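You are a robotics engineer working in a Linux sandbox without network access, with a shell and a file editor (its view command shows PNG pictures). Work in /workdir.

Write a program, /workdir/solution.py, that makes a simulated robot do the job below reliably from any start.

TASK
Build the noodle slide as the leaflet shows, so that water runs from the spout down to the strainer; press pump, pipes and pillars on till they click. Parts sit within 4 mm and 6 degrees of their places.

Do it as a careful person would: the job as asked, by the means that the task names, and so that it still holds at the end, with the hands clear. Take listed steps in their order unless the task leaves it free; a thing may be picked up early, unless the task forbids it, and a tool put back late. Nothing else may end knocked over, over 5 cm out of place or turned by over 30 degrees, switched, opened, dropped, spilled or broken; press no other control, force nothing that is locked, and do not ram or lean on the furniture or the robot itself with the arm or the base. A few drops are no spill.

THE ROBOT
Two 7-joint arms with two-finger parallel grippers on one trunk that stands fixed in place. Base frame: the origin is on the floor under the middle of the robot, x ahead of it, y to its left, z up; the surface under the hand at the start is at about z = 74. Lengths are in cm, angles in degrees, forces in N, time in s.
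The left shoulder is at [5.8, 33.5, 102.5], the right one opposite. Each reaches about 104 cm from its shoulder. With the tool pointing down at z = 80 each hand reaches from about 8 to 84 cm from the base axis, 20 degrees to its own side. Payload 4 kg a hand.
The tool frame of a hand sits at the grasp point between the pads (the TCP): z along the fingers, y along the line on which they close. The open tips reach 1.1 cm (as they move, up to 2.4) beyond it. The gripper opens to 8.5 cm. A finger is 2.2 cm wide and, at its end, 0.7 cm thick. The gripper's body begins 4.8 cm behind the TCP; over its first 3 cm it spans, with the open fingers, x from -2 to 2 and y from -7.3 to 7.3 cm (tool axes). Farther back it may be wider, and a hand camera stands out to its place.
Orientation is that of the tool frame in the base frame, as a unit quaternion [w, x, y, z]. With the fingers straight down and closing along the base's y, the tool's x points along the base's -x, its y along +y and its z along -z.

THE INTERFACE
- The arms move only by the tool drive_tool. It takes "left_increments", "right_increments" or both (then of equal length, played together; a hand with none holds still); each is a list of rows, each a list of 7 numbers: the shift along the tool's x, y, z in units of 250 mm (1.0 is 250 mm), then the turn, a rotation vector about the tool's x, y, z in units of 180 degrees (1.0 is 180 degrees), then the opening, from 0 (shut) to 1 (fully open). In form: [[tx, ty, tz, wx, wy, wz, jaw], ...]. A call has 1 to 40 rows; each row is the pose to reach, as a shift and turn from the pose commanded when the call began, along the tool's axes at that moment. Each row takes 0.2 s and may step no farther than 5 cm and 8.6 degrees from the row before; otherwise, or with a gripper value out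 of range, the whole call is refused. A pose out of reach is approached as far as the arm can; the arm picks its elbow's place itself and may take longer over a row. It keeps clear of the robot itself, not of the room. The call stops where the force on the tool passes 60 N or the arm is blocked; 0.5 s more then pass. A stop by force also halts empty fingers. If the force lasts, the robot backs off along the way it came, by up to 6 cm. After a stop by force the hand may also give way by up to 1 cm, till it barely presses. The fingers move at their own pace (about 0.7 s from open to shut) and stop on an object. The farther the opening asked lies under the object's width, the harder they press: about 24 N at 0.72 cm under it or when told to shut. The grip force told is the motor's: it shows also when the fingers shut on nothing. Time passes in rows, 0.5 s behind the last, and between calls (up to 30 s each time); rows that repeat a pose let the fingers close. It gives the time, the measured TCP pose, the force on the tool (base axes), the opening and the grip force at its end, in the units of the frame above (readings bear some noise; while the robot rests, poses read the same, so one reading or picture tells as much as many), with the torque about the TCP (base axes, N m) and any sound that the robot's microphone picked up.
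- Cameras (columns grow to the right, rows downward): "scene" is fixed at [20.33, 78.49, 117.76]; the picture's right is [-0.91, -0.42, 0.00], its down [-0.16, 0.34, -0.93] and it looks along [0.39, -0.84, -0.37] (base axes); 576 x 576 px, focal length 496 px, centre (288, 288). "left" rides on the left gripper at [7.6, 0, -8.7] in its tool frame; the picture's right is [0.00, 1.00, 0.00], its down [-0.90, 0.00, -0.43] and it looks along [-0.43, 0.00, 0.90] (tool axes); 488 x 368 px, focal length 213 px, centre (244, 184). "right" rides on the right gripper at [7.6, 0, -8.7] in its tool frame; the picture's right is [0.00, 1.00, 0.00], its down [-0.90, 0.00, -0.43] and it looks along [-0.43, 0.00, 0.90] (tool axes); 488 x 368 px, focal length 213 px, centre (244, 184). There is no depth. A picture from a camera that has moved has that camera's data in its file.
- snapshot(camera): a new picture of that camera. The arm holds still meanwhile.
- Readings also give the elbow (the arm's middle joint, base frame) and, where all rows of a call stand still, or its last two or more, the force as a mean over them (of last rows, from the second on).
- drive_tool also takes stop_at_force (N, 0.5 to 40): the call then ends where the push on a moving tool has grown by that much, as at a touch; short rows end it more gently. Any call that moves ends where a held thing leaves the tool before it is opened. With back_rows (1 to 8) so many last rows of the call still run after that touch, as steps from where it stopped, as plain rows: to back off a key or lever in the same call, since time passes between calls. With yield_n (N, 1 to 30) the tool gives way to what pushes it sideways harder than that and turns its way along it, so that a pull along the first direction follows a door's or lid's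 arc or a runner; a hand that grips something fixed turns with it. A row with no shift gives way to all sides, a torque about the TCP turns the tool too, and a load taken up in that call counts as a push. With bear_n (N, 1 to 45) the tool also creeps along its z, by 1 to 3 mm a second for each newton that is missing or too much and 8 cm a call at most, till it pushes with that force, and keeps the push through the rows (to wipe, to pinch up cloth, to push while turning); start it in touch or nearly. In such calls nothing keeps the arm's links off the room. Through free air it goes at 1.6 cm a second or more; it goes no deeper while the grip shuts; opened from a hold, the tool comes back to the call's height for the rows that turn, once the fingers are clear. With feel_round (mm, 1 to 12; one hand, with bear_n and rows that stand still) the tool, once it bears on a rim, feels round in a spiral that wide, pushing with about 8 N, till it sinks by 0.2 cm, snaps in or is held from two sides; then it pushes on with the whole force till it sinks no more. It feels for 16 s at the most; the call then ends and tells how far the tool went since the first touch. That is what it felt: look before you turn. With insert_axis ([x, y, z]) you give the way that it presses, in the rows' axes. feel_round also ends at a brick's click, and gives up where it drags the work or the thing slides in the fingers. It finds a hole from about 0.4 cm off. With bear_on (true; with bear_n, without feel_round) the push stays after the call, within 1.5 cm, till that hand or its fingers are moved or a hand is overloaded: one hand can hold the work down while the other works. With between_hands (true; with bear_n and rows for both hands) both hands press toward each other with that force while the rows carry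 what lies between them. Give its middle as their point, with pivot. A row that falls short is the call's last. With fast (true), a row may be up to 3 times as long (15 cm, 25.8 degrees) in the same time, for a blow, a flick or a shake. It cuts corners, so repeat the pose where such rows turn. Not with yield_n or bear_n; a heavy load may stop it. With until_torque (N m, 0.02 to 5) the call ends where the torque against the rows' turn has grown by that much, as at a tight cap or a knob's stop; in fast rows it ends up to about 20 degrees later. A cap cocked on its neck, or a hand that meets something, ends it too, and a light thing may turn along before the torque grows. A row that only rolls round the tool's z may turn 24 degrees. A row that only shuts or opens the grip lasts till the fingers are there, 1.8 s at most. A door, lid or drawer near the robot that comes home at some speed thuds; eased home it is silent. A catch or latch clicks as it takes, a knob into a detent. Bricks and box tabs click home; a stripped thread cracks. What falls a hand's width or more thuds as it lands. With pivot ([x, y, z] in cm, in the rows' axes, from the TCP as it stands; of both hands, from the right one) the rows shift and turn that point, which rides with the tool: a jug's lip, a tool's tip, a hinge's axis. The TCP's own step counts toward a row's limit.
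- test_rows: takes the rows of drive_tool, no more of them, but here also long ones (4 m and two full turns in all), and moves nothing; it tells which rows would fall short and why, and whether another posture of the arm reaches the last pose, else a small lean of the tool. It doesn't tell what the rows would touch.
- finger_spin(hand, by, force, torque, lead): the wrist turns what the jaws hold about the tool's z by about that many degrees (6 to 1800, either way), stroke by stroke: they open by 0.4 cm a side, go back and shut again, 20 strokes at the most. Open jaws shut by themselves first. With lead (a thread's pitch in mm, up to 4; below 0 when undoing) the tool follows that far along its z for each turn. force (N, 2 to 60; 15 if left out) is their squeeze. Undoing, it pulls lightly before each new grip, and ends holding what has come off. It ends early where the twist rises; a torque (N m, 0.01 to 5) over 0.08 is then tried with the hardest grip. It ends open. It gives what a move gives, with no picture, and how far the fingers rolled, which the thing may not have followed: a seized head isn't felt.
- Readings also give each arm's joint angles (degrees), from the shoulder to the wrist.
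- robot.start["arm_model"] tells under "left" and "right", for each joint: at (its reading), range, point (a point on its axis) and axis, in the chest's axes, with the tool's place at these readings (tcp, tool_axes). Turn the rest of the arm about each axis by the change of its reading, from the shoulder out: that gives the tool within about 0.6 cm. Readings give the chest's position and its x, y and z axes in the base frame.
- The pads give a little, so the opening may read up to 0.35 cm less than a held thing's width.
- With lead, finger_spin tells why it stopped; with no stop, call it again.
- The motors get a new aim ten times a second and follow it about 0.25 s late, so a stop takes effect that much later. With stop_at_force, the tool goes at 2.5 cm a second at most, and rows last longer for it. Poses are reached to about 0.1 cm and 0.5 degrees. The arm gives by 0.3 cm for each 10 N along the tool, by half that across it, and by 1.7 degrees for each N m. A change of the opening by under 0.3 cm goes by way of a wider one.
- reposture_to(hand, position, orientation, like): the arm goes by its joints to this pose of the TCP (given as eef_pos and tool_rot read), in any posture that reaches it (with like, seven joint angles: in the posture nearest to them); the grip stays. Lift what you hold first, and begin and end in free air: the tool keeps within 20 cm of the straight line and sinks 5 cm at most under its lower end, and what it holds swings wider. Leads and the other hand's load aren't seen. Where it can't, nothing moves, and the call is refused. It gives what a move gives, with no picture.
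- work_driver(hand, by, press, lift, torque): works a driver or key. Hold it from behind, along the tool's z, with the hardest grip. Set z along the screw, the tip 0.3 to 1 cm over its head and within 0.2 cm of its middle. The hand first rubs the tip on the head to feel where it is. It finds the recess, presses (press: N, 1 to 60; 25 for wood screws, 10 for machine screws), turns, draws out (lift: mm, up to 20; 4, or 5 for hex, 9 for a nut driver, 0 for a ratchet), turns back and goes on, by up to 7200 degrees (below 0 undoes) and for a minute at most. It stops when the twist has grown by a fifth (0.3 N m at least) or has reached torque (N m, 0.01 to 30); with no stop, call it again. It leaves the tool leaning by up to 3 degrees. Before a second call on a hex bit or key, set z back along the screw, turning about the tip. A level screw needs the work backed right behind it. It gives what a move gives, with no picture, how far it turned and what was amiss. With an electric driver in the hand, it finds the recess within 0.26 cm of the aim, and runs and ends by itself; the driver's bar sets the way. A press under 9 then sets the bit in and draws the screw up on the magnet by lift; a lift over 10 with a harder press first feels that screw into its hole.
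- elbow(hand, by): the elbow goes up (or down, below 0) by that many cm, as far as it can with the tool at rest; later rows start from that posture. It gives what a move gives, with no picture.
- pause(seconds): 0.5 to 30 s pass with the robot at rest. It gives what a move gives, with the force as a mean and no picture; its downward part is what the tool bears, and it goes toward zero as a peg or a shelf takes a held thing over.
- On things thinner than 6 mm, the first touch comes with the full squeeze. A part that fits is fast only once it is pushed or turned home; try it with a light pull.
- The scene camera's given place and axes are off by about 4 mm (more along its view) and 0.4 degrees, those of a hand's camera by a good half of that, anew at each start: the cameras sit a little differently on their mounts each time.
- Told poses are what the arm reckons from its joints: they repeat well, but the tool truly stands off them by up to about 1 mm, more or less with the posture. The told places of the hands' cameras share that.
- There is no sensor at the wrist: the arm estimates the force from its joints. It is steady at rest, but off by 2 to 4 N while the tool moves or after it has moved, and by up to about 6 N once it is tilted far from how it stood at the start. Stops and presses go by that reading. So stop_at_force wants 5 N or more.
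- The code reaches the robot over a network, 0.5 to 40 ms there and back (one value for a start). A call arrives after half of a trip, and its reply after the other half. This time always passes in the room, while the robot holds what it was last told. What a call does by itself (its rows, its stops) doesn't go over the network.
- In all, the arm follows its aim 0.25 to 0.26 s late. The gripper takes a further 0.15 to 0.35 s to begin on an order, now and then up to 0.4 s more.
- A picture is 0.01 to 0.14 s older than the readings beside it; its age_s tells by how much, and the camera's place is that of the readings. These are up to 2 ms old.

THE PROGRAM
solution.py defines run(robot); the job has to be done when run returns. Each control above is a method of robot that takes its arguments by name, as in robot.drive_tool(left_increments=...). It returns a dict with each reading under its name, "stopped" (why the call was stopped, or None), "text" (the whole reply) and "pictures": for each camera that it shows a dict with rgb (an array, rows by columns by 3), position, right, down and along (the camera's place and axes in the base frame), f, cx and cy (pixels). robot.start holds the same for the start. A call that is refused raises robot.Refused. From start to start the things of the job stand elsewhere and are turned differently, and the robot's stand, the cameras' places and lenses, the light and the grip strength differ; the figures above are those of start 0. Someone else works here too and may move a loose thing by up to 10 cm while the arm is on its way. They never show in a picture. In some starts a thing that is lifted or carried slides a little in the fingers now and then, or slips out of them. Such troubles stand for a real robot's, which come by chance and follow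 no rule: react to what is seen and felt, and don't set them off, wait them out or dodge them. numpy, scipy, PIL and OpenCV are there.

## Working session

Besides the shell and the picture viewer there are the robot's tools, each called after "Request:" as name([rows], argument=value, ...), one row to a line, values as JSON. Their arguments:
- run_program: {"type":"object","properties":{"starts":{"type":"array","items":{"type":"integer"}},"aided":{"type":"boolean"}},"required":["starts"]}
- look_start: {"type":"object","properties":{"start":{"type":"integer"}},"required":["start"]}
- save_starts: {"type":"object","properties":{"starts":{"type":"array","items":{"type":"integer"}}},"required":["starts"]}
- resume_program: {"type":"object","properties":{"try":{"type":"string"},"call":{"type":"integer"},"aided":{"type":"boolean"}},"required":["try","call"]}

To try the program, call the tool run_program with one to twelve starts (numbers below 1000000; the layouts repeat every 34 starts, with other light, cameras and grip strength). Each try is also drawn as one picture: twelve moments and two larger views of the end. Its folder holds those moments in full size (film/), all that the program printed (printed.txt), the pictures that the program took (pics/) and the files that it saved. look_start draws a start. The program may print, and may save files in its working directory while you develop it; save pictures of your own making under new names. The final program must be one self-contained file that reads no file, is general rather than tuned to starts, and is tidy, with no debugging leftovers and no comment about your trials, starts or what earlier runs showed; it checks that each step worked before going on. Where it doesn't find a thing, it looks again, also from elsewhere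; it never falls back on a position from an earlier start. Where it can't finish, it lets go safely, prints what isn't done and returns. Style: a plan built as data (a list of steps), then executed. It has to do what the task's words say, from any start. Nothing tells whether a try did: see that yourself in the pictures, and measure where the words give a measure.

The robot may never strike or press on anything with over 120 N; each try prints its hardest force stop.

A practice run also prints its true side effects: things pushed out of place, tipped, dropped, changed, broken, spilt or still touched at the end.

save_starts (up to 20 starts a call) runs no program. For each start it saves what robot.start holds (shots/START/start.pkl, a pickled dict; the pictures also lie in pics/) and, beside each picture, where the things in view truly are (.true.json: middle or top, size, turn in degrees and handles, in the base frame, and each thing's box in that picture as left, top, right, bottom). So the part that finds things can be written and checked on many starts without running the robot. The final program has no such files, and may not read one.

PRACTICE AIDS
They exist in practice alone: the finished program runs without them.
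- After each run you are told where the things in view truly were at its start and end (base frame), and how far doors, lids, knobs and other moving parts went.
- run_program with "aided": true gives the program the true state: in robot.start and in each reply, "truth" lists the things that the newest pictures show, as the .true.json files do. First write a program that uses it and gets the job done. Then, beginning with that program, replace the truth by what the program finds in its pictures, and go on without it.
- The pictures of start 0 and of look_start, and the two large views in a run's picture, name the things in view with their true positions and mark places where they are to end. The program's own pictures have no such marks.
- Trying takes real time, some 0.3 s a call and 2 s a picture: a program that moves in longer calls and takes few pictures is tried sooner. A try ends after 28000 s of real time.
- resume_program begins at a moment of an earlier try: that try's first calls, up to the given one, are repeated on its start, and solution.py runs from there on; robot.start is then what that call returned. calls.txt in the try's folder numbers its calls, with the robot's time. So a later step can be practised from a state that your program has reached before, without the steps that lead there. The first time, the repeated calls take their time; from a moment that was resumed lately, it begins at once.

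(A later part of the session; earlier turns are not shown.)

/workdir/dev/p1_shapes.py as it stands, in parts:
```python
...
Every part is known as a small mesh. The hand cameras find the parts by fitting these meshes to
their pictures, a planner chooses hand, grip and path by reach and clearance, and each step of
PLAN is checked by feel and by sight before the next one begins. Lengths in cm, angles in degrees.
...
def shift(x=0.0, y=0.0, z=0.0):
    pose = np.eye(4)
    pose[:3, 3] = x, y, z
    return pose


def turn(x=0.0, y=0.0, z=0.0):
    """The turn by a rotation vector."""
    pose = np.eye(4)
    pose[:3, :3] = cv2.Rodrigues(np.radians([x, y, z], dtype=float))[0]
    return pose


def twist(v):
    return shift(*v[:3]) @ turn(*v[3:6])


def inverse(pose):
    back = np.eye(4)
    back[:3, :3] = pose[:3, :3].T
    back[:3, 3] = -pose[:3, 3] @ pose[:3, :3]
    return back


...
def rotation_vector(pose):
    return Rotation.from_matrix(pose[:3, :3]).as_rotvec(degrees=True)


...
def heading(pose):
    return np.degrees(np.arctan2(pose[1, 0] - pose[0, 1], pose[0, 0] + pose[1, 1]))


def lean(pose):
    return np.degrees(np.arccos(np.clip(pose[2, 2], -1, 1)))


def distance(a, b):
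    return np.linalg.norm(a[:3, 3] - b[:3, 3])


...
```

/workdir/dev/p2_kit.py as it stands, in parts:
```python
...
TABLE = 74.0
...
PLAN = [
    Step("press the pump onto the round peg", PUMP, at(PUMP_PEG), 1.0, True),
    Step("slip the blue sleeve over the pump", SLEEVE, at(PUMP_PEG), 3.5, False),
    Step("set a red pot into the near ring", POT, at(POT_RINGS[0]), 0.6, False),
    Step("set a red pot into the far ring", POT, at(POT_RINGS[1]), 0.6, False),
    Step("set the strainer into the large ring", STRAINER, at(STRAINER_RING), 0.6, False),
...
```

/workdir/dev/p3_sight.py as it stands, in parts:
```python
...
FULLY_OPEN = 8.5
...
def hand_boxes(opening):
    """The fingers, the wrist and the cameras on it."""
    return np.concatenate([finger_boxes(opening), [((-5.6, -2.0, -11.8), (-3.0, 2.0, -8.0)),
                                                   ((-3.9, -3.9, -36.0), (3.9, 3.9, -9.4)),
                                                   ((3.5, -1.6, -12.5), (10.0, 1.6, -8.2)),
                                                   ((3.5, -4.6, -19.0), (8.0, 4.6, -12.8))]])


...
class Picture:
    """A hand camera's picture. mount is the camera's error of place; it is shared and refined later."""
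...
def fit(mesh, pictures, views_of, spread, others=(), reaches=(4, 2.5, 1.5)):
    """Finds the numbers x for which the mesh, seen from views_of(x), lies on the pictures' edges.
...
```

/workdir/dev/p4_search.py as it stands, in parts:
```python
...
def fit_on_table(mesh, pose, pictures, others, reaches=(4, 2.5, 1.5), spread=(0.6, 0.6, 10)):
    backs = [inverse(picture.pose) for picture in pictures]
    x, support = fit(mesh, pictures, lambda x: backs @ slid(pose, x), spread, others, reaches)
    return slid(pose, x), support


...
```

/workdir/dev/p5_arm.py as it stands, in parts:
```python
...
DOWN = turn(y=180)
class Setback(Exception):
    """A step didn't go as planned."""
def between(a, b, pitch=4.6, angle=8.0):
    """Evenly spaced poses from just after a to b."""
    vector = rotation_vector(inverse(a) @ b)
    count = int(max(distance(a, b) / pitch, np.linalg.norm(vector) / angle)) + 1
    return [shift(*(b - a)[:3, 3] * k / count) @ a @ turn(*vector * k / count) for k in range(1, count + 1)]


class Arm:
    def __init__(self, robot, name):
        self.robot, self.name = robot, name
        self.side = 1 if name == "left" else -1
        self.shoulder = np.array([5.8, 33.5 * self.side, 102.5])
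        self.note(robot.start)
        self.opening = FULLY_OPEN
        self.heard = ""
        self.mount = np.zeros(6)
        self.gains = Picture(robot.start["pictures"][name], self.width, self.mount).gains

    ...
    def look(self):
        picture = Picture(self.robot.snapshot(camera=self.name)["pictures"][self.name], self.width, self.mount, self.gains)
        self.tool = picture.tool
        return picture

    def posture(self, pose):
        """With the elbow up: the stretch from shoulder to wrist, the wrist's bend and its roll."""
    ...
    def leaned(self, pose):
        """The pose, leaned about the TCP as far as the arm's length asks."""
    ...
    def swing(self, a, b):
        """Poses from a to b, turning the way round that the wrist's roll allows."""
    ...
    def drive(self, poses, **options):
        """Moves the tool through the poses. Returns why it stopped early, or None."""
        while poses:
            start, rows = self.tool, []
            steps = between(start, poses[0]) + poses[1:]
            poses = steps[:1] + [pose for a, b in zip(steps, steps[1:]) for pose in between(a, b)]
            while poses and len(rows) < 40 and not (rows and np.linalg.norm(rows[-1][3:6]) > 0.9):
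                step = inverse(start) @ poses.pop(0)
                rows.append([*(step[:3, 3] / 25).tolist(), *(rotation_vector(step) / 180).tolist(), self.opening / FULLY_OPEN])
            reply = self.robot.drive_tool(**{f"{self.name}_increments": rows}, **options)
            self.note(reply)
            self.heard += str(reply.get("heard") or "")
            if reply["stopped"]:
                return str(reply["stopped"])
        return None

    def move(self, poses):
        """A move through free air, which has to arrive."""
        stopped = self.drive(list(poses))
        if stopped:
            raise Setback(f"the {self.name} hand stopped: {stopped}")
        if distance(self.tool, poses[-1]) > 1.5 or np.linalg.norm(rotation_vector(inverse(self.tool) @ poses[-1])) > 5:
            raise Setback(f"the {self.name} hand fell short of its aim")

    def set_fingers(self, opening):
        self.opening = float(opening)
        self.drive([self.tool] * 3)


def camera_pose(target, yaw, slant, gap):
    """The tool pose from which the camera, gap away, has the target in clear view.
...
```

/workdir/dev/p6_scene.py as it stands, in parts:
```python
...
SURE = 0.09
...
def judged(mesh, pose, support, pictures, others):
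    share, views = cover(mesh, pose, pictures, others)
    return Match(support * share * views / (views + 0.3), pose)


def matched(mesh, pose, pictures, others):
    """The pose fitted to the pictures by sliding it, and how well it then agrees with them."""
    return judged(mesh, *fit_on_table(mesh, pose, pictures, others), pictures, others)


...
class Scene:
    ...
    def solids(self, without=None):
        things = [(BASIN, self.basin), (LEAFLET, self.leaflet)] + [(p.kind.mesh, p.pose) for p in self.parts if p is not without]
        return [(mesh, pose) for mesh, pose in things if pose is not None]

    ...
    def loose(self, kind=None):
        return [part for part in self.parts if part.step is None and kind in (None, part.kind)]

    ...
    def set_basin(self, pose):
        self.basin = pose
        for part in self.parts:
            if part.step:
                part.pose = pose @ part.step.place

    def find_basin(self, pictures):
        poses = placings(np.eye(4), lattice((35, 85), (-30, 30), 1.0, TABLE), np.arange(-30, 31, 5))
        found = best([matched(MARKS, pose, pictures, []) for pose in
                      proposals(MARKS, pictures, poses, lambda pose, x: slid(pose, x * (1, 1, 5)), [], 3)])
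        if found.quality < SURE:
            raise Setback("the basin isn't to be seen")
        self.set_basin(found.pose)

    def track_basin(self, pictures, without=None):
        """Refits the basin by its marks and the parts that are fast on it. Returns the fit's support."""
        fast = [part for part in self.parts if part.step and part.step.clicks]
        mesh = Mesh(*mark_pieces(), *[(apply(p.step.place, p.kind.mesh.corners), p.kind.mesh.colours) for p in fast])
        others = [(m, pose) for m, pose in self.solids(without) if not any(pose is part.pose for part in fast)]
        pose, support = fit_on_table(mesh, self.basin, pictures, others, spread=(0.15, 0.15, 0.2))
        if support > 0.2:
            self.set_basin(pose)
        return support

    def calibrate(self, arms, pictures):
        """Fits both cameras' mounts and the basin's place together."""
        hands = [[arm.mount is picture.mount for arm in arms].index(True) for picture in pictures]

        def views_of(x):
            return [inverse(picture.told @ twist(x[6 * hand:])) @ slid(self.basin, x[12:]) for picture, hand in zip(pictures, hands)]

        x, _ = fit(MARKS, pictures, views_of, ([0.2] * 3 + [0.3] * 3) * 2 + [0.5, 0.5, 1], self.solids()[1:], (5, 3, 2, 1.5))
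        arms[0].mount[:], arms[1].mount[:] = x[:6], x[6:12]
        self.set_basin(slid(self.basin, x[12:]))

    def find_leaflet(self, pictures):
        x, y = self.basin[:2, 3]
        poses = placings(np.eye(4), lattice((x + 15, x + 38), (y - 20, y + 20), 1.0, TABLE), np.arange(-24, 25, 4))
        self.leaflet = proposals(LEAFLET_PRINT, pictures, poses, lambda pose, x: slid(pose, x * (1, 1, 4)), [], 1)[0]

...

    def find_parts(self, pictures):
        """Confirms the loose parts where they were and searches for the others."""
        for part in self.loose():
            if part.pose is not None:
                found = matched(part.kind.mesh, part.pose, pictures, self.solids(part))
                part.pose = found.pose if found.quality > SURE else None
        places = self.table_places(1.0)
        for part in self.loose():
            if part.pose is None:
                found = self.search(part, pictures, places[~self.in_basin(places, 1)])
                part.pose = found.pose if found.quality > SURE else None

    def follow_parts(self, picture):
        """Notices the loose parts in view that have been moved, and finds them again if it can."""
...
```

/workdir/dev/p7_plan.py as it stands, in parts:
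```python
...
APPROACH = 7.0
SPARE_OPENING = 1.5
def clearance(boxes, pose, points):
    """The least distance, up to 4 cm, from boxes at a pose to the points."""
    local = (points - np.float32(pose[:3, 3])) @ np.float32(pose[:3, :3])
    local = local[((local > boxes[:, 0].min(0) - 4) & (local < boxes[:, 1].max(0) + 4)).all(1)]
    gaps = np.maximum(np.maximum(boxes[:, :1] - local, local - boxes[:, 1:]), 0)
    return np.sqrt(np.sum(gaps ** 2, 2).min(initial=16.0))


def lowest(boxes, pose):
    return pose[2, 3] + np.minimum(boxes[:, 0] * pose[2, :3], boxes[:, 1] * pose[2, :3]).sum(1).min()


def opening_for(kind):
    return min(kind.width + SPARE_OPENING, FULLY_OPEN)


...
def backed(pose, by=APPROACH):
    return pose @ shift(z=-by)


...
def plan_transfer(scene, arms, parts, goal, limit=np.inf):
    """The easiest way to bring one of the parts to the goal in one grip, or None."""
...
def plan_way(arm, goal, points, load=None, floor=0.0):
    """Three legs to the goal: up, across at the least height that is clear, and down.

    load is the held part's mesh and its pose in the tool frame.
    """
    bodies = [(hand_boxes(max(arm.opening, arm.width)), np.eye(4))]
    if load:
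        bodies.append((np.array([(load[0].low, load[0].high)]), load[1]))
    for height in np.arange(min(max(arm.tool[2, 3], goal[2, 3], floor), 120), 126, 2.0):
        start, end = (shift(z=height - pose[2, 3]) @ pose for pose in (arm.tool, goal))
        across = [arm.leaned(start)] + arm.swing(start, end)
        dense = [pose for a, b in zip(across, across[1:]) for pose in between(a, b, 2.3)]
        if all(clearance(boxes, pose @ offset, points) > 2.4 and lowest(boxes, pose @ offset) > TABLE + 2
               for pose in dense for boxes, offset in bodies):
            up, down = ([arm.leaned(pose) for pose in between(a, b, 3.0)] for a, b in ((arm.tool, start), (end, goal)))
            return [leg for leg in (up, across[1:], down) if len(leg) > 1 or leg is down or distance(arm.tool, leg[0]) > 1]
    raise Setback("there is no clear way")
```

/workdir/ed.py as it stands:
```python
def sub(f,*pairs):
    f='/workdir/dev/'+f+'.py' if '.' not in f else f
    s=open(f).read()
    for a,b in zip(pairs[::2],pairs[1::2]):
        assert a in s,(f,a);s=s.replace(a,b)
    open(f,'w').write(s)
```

View /workdir/start0/pics/000_scene.png

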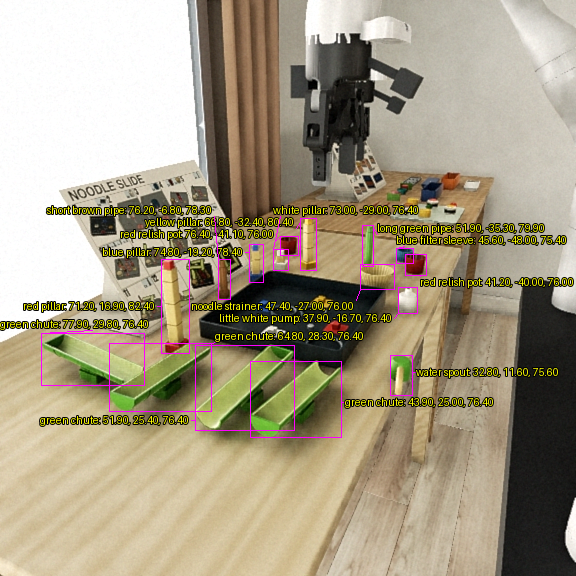

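```bash
cd /workdir && cat > dev/p8_build.py <<'EOF'


# ---------------------------------------------------------------- doing the steps

SURVEY = turn(z=180) @ turn(y=25) @ DOWN
HOVER = 2.0
TOUCH, PRESS = 8.0, 22.0


class Builder:
    def __init__(self, robot):
        self.arms = [Arm(robot, "left"), Arm(robot, "right")]
        self.scene = Scene()
        self.scene.find_basin([Picture(robot.start["pictures"][arm.name], arm.width, arm.mount) for arm in self.arms])

    # -------- getting about

    def travel(self, arm, goal):
        load = arm.held and (arm.held.kind.mesh, arm.hold)
        for leg in plan_way(arm, goal, self.scene.points(arm.held), load, 0 if load else TABLE + 22):
            arm.move(leg)

    def park(self, arm):
        rest = shift(36, 52 * arm.side, 108) @ turn(z=180 + 25 * arm.side) @ DOWN
        if distance(arm.tool, rest) > 2:
            self.travel(arm, rest)

    def make_way_for(self, arm):
        self.park(self.arms[arm is self.arms[0]])

    # -------- looking

    def survey(self):
        """Pictures of the whole table from above."""
        pictures = []
        for arm in self.arms:
            self.make_way_for(arm)
            far = 30 if arm.side > 0 else -40
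            for x, y in ((-8, far), (15, far), (12, 8 * arm.side), (-8, 16 * arm.side)):
                self.travel(arm, arm.leaned(shift(x, y, 34) @ shift(*self.scene.basin[:3, 3]) @ SURVEY))
                pictures.append(arm.look())
        return pictures

    def basin_views(self, views):
        """Pictures of the basin, each from as near as is clear."""
        pictures = []
        points, boxes = self.scene.points(), hand_boxes(FULLY_OPEN)
        for arm in self.arms[::-1]:
            self.make_way_for(arm)
            for yaw, slant, nearest in views:
                for gap in range(nearest, 50, 3):
                    pose = arm.leaned(camera_pose(self.scene.basin[:3, 3], 180 + yaw * arm.side, slant, gap))
                    if min(clearance(boxes, arm.leaned(shift(z=z) @ pose), points) for z in (0, 5, 10)) > 3.5:
                        self.travel(arm, pose)
                        pictures.append(arm.look())
                        break
        return pictures

    def prepare(self):
        pictures = self.survey()
        self.scene.calibrate(self.arms, pictures)
        self.scene.find_leaflet(pictures)
        self.scene.find_parts(pictures)
        self.scene.calibrate(self.arms, pictures + self.basin_views(((40, 20, 26), (0, 5, 20), (-100, -10, 18))))

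    # -------- handling

    def pick(self, transfer):
        arm, part, scene = transfer.arm, transfer.part, self.scene
        self.make_way_for(arm)
        arm.opening = opening_for(part.kind)
        self.travel(arm, arm.leaned(backed(part.pose @ turn(z=transfer.pick_spin) @ transfer.grip)))
        picture, expected = arm.look(), part.pose
        scene.follow_parts(picture)
        if part.pose is not expected:
            raise Setback(f"the {part.kind.name} has been moved")
        found = matched(part.kind.mesh, part.pose, [picture], scene.solids(part))
        if found.quality < SURE:
            part.pose = None
            raise Setback(f"the {part.kind.name} isn't where it was")
        part.pose = found.pose if part.kind.period else shift(*(found.pose - expected)[:3, 3]) @ expected
        part.pose = part.pose @ turn(z=transfer.pick_spin)
        aim = part.pose @ transfer.grip
        arm.move([arm.leaned(backed(aim, APPROACH - 1))])
        stopped = arm.drive([arm.leaned(pose) for pose in between(arm.tool, aim, 1.0)], stop_at_force=TOUCH + 1)
        if stopped:
            raise Setback(f"the hand touched something on its way to the {part.kind.name}")
        arm.move([aim])
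        arm.set_fingers(0)
        if abs(arm.width - part.kind.width) > 0.5:
            raise Setback(f"the fingers missed the {part.kind.name}")
        part.pose = fit_on_table(part.kind.mesh, part.pose, [arm.look()], scene.solids(part), spread=(0.2, 0.2, 4))[0]
        arm.held, arm.hold = part, inverse(arm.tool) @ part.pose
        if not part.kind.period:
            arm.hold = arm.hold @ turn(z=-heading(transfer.grip @ arm.hold))

    def check_hold(self, arm, picture):
        """Measures how the part now lies in the fingers."""
        mesh, view = arm.held.kind.mesh, inverse(picture.pose) @ arm.tool
        x, support = fit(mesh, [picture], lambda x: [view @ twist(x) @ arm.hold], (0.1, 0.03, 0.1, 0.2, 0.6, 0.5))
        arm.hold = twist(x) @ arm.hold
        arm.held.pose = arm.tool @ arm.hold
        return x, support

    def put(self, arm, place, depth, clicks):
        scene, part = self.scene, arm.held
        self.travel(arm, arm.leaned(shift(z=depth + HOVER) @ scene.basin @ place @ inverse(arm.hold)))
        picture = arm.look()
        self.check_hold(arm, picture)
        scene.track_basin([picture])
        aim = scene.basin @ place @ inverse(arm.hold)
        arm.move([shift(z=depth + 0.6) @ aim])
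        arm.heard = ""
        arm.drive(between(arm.tool, shift(z=-0.6) @ aim, 0.25), stop_at_force=TOUCH)
        down = (-aim[2, :3]).tolist()
        if clicks and "snap" not in arm.heard and arm.tool[2, 3] - aim[2, 3] < depth - 0.4:
            arm.drive([arm.tool] * 8, bear_n=PRESS, insert_axis=down)
        if "snap" not in arm.heard and arm.tool[2, 3] - aim[2, 3] > 0.35:
            arm.drive([arm.tool] * 3, bear_n=PRESS if clicks else TOUCH, feel_round=5, insert_axis=down)
        return arm.tool[2, 3] - aim[2, 3], arm.heard

    def let_go(self, arm):
        if arm.held:
            arm.held.pose = arm.tool @ arm.hold
        arm.held = None
        arm.set_fingers(min(arm.width + SPARE_OPENING, FULLY_OPEN))
        arm.move([arm.leaned(pose) for pose in between(arm.tool, backed(arm.tool), 1.5)])

    def check_seat(self, part, step, pictures):
        mesh, seat = part.kind.mesh, self.scene.basin @ step.place
        backs = [inverse(picture.pose) @ seat for picture in pictures]
        x, support = fit(mesh, pictures, lambda x: backs @ twist(x), (0.2, 0.2, 0.3, 2, 2, 3), self.scene.solids(part))
        return x, judged(mesh, seat @ twist(x), support, pictures, self.scene.solids(part)).quality

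    def attempt(self, step):
        scene = self.scene
        parts = [part for part in scene.loose(step.kind) if part.pose is not None]
        transfer = plan_transfer(scene, self.arms, parts, scene.basin @ step.place)
        if not transfer:
            raise Setback(f"no grip on the {step.kind.name} is within reach")
        self.pick(transfer)
        self.put(transfer.arm, step.place @ turn(z=transfer.place_spin), step.depth, step.clicks)
        self.let_go(transfer.arm)
        self.check_seat(transfer.part, step, [transfer.arm.look()])
        transfer.part.step = step
        scene.set_basin(scene.basin)

    def recover(self):
        for arm in self.arms:
            if arm.tool[2, 3] < TABLE + 30:
                self.let_go(arm)
        self.scene.find_parts(self.survey())

    def carry_out(self, step):
        for _ in range(3):
            try:
                self.attempt(step)
                return True
            except Setback as setback:
                print(f"{step.text}: {setback}")
                self.recover()
        return False


def run(robot):
    builder = Builder(robot)
    builder.prepare()
    for step in PLAN:
        if not builder.carry_out(step):
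            print("not done:", step.text)
            break
    builder.basin_views(((40, 25, 40), (-60, 25, 40)))
    for arm in builder.arms:
        builder.park(arm)
EOF
python - <<'EOF'
from ed import *
sub('p5_arm','''        self.heard = ""
        self.mount''','''        self.heard = ""
        self.held, self.hold = None, None
        self.mount''')
EOF
cat > dev/rec.py <<'EOF'


import pickle, time, traceback
np.set_printoptions(precision=2, suppress=True, linewidth=200)
TRACE = []
class Recorder:
    def __init__(s, robot):
        s._r = robot; s.start = robot.start; s.Refused = robot.Refused; s.log = [('start', {}, s._pack(robot.start))]
    def _pack(s, rep):
        rep = dict(rep)
        if rep.get('pictures'):
            rep['pictures'] = {c: {**p, 'rgb': cv2.imencode('.png', np.asarray(p['rgb']))[1].tobytes()} for c, p in rep['pictures'].items()}
        return rep
    def __getattr__(s, name):
        def call(**kw):
            rep = getattr(s._r, name)(**kw); s.log.append((name, kw, s._pack(rep)))
            opts = {k: v for k, v in kw.items() if not k.endswith('increments') and k not in ('camera', 'insert_axis')}
            if name != 'snapshot' and (opts or rep.get('stopped') or rep.get('heard')):
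                h = 'left' if 'left_increments' in kw else 'right'
                say(f"      {opts} -> {rep.get(h + '_eef_pos')} F{rep.get(h + '_force')} w{rep.get(h + '_grip_width')} {(rep.get('stopped') or '')[:70]} {rep.get('heard') or ''}")
            return rep
        return call
def say(*a): TRACE.append(f'[{len(REC.log) - 1}] ' + ' '.join(map(str, a)))
def show(v):
    if isinstance(v, np.ndarray) and v.shape == (4, 4): return f'<{v[:3, 3]} yaw{heading(v):.1f} lean{lean(v):.1f}>'
    if isinstance(v, Transfer): return f'T({v.cost:.1f} {v.arm.name} {v.part.kind.name} {show(v.part.pose)} tilt{lean(v.grip @ DOWN):.0f} {v.pick_spin} {v.place_spin})'
    if isinstance(v, Step): return v.text
    if isinstance(v, Part): return v.kind.name
    if isinstance(v, Arm): return v.name
    if isinstance(v, (tuple, list)): return '(' + ' '.join(map(show, v)) + ')'
    if isinstance(v, (float, np.floating)): return f'{v:.2f}'
    if isinstance(v, (Picture, Builder, Scene)): return ''
    return str(v)
def spy(owner, name, before=False, after=None):
    get, put = (owner.get, owner.__setitem__) if isinstance(owner, dict) else (lambda n: getattr(owner, n, None), lambda n, v: setattr(owner, n, v))
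    f = get(name)
    if f is None: return
    def g(*a, **k):
        if before: say(name, *map(show, a))
        t = time.time()
        try: r = f(*a, **k)
        except Setback as e:
            say('   !!', name, e); raise
        if not before or r is not None or after: say('   ', name, '->', show(r) if r is not None else '', after(*a) if after else '', f'{time.time() - t:.0f}s' if time.time() - t > 3 else '')
        return r
    put(name, g)
spy(Builder, 'attempt', True)
spy(Builder, 'recover', True)
spy(Builder, 'pick', True, lambda b, t, *a: f'w{t.arm.width} hold {show(t.grip @ t.arm.hold) if t.arm.held else None}')
for n in ('put', 'check_hold', 'check_seat', 'seat', 'aim_at', 'make_room'): spy(Builder, n)
spy(Scene, 'track_basin', after=lambda s, *a: show(s.basin))
spy(Scene, 'calibrate', after=lambda s, arms, p: show(s.basin) + str(arms[0].mount) + str(arms[1].mount))
spy(Scene, 'find_parts', after=lambda s, *a: ' '.join(f'{p.kind.name}:{None if p.pose is None else p.pose[:2, 3].round(1)}' for p in s.loose()))
_run = run
def run(robot):
    global REC
    REC = Recorder(robot)
    try: _run(REC)
    except BaseException: say(traceback.format_exc()); raise
    finally:
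        pickle.dump(REC.log, open('rec.pkl', 'wb')); open('trace.txt', 'w').write('\n'.join(TRACE) + '\n')
EOF
cat > mk.sh <<'EOF'
#!/bin/bash
cd /workdir; cat dev/p1_shapes.py dev/p2_kit.py dev/p3_sight.py dev/p4_search.py dev/p5_arm.py dev/p6_scene.py dev/p7_plan.py dev/p8_build.py > solution.py
[ "$1" = final ] || cat dev/rec.py >> solution.py
python -c "import solution" && wc -l solution.py
EOF
chmod +x mk.sh; ./mk.sh
cat > fake.py <<'EOF'
# dry run: ideal arm, pictures are the start pictures (only checks for crashes in motion planning)
import pickle,sys,numpy as np
import solution as S
from scipy.spatial.transform import Rotation
class Fake:
    class Refused(Exception): pass
    def __init__(s,i):
        s.start=pickle.load(open(f'shots/{i}/start.pkl','rb'));s.r={k:v for k,v in s.start.items() if k!='pictures'};s.n=0
    def drive_tool(s,**kw):
        for h in('left','right'):
            rows=kw.get(h+'_increments')
            if rows:
                T=S.shift(*s.r[h+'_eef_pos']);T[:3,:3]=Rotation.from_quat(np.roll(s.r[h+'_tool_rot'],-1)).as_matrix();P=np.eye(4)
                assert len(rows)<=40
                for r in rows:
                    Q=S.shift(*np.array(r[:3])*25)@S.turn(*np.array(r[3:6])*180)
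                    assert S.distance(P,Q)<5 and np.linalg.norm(S.rotation_vector(S.inverse(P)@Q))<8.6;P=Q
                T=T@Q;s.r[h+'_eef_pos']=T[:3,3].tolist();s.r[h+'_tool_rot']=np.roll(Rotation.from_matrix(T[:3,:3]).as_quat(),1).tolist()
                a=S.Arm.__new__(S.Arm);a.shoulder=np.array([5.8,33.5*(1 if h=='left' else -1),102.5])
                j=list(s.r[h+'_joint angles']);j[6]=a.posture(T)[2]*(1 if h=='left' else -1);s.r[h+'_joint angles']=j
                print(h,len(rows),T[:3,3].round(1),np.round(a.posture(T)))
        return {**s.r,'stopped':None}
    def snapshot(s,camera): return {'pictures':s.start['pictures']}
if __name__=='__main__':
    f=Fake(0);S.REC=S.Recorder(f);b=S.Builder(f);S.Arm.look=lambda s:None;b.survey();b.basin_views(((40, 20, 26), (0, 5, 20), (-100, -10, 18)))
EOF
python fake.py
```

```text
1195 solution.py
right 2 [ 51.5 -17.5 108. ] [  61.   86. -161.]
right 23 [ 38.8 -45.8 108. ] [ 51.  80. -32.]
right 5 [ 36. -52. 108.] [51. 80. -6.]
right 1 [ 36. -52. 108.] [51. 80. -6.]
left 23 [ 47.6  26.7 108. ] [46. 52.  9.]
left 2 [ 48.1  27.3 108. ] [ 45.  50. -15.]
left 1 [ 48.1  27.3 108. ] [ 45.  50. -15.]
left 6 [ 71.1  27.3 108. ] [62. 60. -8.]
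left 1 [ 71.1  27.3 108. ] [62. 60. -8.]
left 6 [ 68.1   5.3 108. ] [ 66.  68. -32.]
left 1 [ 68.1   5.3 108. ] [ 66.  68. -32.]
left 5 [ 48.1  13.3 108. ] [ 49.  55. -42.]
left 1 [ 48.1  13.3 108. ] [ 49.  55. -42.]
left 10 [ 36.  52. 108.] [51. 80.  6.]
left 1 [ 36.  52. 108.] [51. 80.  6.]
right 5 [ 48.1 -42.7 108. ] [ 45.  51. -22.]
right 1 [ 48.1 -42.7 108. ] [ 45.  51. -22.]
right 6 [ 71.1 -42.7 108. ] [ 63.  61. -11.]
right 1 [ 71.1 -42.7 108. ] [ 63.  61. -11.]
right 8 [ 68.1 -10.7 108. ] [64. 64. 28.]
right 1 [ 68.1 -10.7 108. ] [64. 64. 28.]
right 5 [ 48.1 -18.7 108. ] [47. 53. 33.]
right 1 [ 48.1 -18.7 108. ] [47. 53. 33.]
right 7 [ 56.6  -3.1 108. ] [ 70. 103.  70.]
right 6 [56.6 -3.1 90.4] [63. 73. 67.]
right 2 [56.6 -3.1 96. ] [65. 81. 68.]
right 6 [51.9 -2.7 96. ] [56. 60. 40.]
right 4 [51.9 -2.7 84.1] [52. 42. 43.]
right 4 [51.9 -2.7 96. ] [56. 60. 40.]
right 14 [57.2 -8.9 96. ] [ 59.  69. -98.]
right 6 [57.2 -8.9 80.7] [  55.   51. -109.]
right 10 [ 57.2  -8.9 108. ] [ 64.  87. -89.]
right 17 [ 36. -52. 108.] [51. 80. -6.]
right 1 [ 36. -52. 108.] [51. 80. -6.]
left 14 [ 56.6  -2.3 108. ] [ 72. 106. -74.]
left 6 [56.6 -2.3 90.4] [ 66.  77. -72.]
left 2 [56.6 -2.3 96. ] [ 67.  85. -72.]
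left 6 [51.9 -2.7 96. ] [ 60.  64. -44.]
left 4 [51.9 -2.7 84.1] [ 56.  47. -47.]
left 4 [51.9 -2.7 96. ] [ 60.  64. -44.]
left 14 [57.2  3.5 96. ] [60. 69. 92.]
left 6 [57.2  3.5 80.7] [ 57.  51. 104.]
```

```bash
cd /workdir && python - <<'EOF'
from ed import *
sub('p7_plan','''    for height in np.arange(min(max(arm.tool[2, 3], goal[2, 3], floor), 120), 126, 2.0):
        start, end = (shift(z=height - pose[2, 3]) @ pose for pose in (arm.tool, goal))
        across = [arm.leaned(start)] + arm.swing(start, end)
        dense = [pose for a, b in zip(across, across[1:]) for pose in between(a, b, 2.3)]
        if all(clearance(boxes, pose @ offset, points) > 2.4 and lowest(boxes, pose @ offset) > TABLE + 2
               for pose in dense for boxes, offset in bodies):
            up, down = ([arm.leaned(pose) for pose in between(a, b, 3.0)] for a, b in ((arm.tool, start), (end, goal)))
            return [leg for leg in (up, across[1:], down) if len(leg) > 1 or leg is down or distance(arm.tool, leg[0]) > 1]
''','''    for height in np.arange(max(min(arm.tool[2, 3], goal[2, 3]), floor), 126, 2.0):
        start, end = (shift(z=max(height - pose[2, 3], 0)) @ pose for pose in (arm.tool, goal))
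        across = [arm.leaned(start)] + arm.swing(start, end)
        dense = [across[0]] + [pose for a, b in zip(across, across[1:]) for pose in between(a, b, 2.3)]
        if all(clearance(boxes, pose @ offset, points) > 2.4 and lowest(boxes, pose @ offset) > TABLE + 2
               for pose in dense for boxes, offset in bodies):
            up, down = ([arm.leaned(pose) for pose in between(a, b, 3.0) if distance(a, b) > 0]
                        for a, b in ((arm.tool, start), (end, goal)))
            return [leg for leg in (up, across[1:], down) if leg]
''')
EOF
./mk.sh; python fake.py | tail -22
```

```text
1196 solution.py
right 5 [ 48.1 -42.7 108. ] [ 45.  51. -22.]
right 6 [ 71.1 -42.7 108. ] [ 63.  61. -11.]
right 8 [ 68.1 -10.7 108. ] [64. 64. 28.]
right 5 [ 48.1 -18.7 108. ] [47. 53. 33.]
right 7 [56.6 -3.1 96. ] [65. 81. 68.]
right 2 [56.6 -3.1 90.4] [63. 73. 67.]
right 2 [56.6 -3.1 96. ] [65. 81. 68.]
right 6 [51.9 -2.7 96. ] [56. 60. 40.]
right 4 [51.9 -2.7 84.1] [52. 42. 43.]
right 4 [51.9 -2.7 96. ] [56. 60. 40.]
right 14 [57.2 -8.9 96. ] [ 59.  69. -98.]
right 6 [57.2 -8.9 80.7] [  55.   51. -109.]
right 6 [57.2 -8.9 96. ] [ 59.  69. -98.]
right 17 [ 36. -52. 108.] [51. 80. -6.]
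left 14 [56.6 -2.3 96. ] [ 67.  85. -72.]
left 2 [56.6 -2.3 90.4] [ 66.  77. -72.]
left 2 [56.6 -2.3 96. ] [ 67.  85. -72.]
left 6 [51.9 -2.7 96. ] [ 60.  64. -44.]
left 4 [51.9 -2.7 84.1] [ 56.  47. -47.]
left 4 [51.9 -2.7 96. ] [ 60.  64. -44.]
left 14 [57.2  3.5 96. ] [60. 69. 92.]
left 6 [57.2  3.5 80.7] [ 57.  51. 104.]
```

Request:
run_program(starts=[0], aided=true)

```text
start 0: the program ran to its end; ended at 615 s after 398 calls; force stops 0; side effects: none; picture: runs/011_start0/film.png
truly, at the start (base frame, cm): green chute middle [43.9, 25.0, 76.4], turned -95.0 degrees; green chute middle [51.9, 25.4, 76.4], turned 83.0 degrees; green chute middle [64.8, 28.3, 76.4], turned -90.0 degrees; green chute middle [77.9, 29.8, 76.4], turned 175.0 degrees; blue filter sleeve middle [45.6, -48.0, 75.4], turned 57.0 degrees; water spout middle [32.8, 11.6, 75.6], turned 100.0 degrees; noodle strainer middle [47.4, -27.0, 76.0], turned 156.0 degrees; red relish pot middle [76.4, -41.1, 76.0], turned 156.0 degrees; red relish pot middle [41.2, -40.0, 76.0], turned -26.0 degrees; red pillar middle [71.2, 16.9, 82.4], turned -177.0 degrees; yellow pillar middle [66.8, -32.4, 80.4], turned 148.0 degrees; blue pillar middle [74.8, -19.2, 78.4], turned 27.0 degrees; white pillar middle [73.0, -29.0, 76.4], turned 11.0 degrees; little white pump middle [37.9, -16.7, 76.4], turned 70.0 degrees; long green pipe middle [51.9, -35.3, 79.9], turned -97.0 degrees; short brown pipe middle [76.2, -6.8, 78.3], turned -81.0 degrees
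truly, at the end (base frame, cm): green chute middle [64.7, -5.5, 84.4], turned 89.0 degrees; green chute middle [58.2, 4.9, 80.4], turned 179.0 degrees; green chute middle [47.8, -1.7, 92.4], turned -91.0 degrees; green chute middle [54.3, -12.0, 88.4], turned 0.0 degrees; blue filter sleeve middle [51.9, 1.0, 76.0], turned 64.0 degrees; water spout middle [50.2, 2.7, 97.2], turned 134.0 degrees; noodle strainer middle [47.3, 6.2, 76.6], turned 115.0 degrees; red relish pot middle [59.7, -4.0, 76.6], turned -173.0 degrees; red relish pot middle [54.1, -6.1, 76.6], turned 45.0 degrees; red pillar middle [47.8, -1.8, 83.0], turned 178.0 degrees; yellow pillar middle [54.4, -12.1, 81.0], turned 178.0 degrees; blue pillar middle [64.7, -5.4, 79.0], turned -1.0 degrees; white pillar middle [58.1, 4.9, 77.0], turned 88.0 degrees; little white pump middle [51.9, 1.0, 77.0], turned 83.0 degrees; long green pipe middle [51.9, 1.0, 83.9], turned -60.0 degrees; short brown pipe middle [51.9, 1.0, 92.7], turned -99.0 degrees
press the red pillar onto the red peg: the red pillar has been moved
press the red pillar onto the red peg: the red pillar has been moved
```

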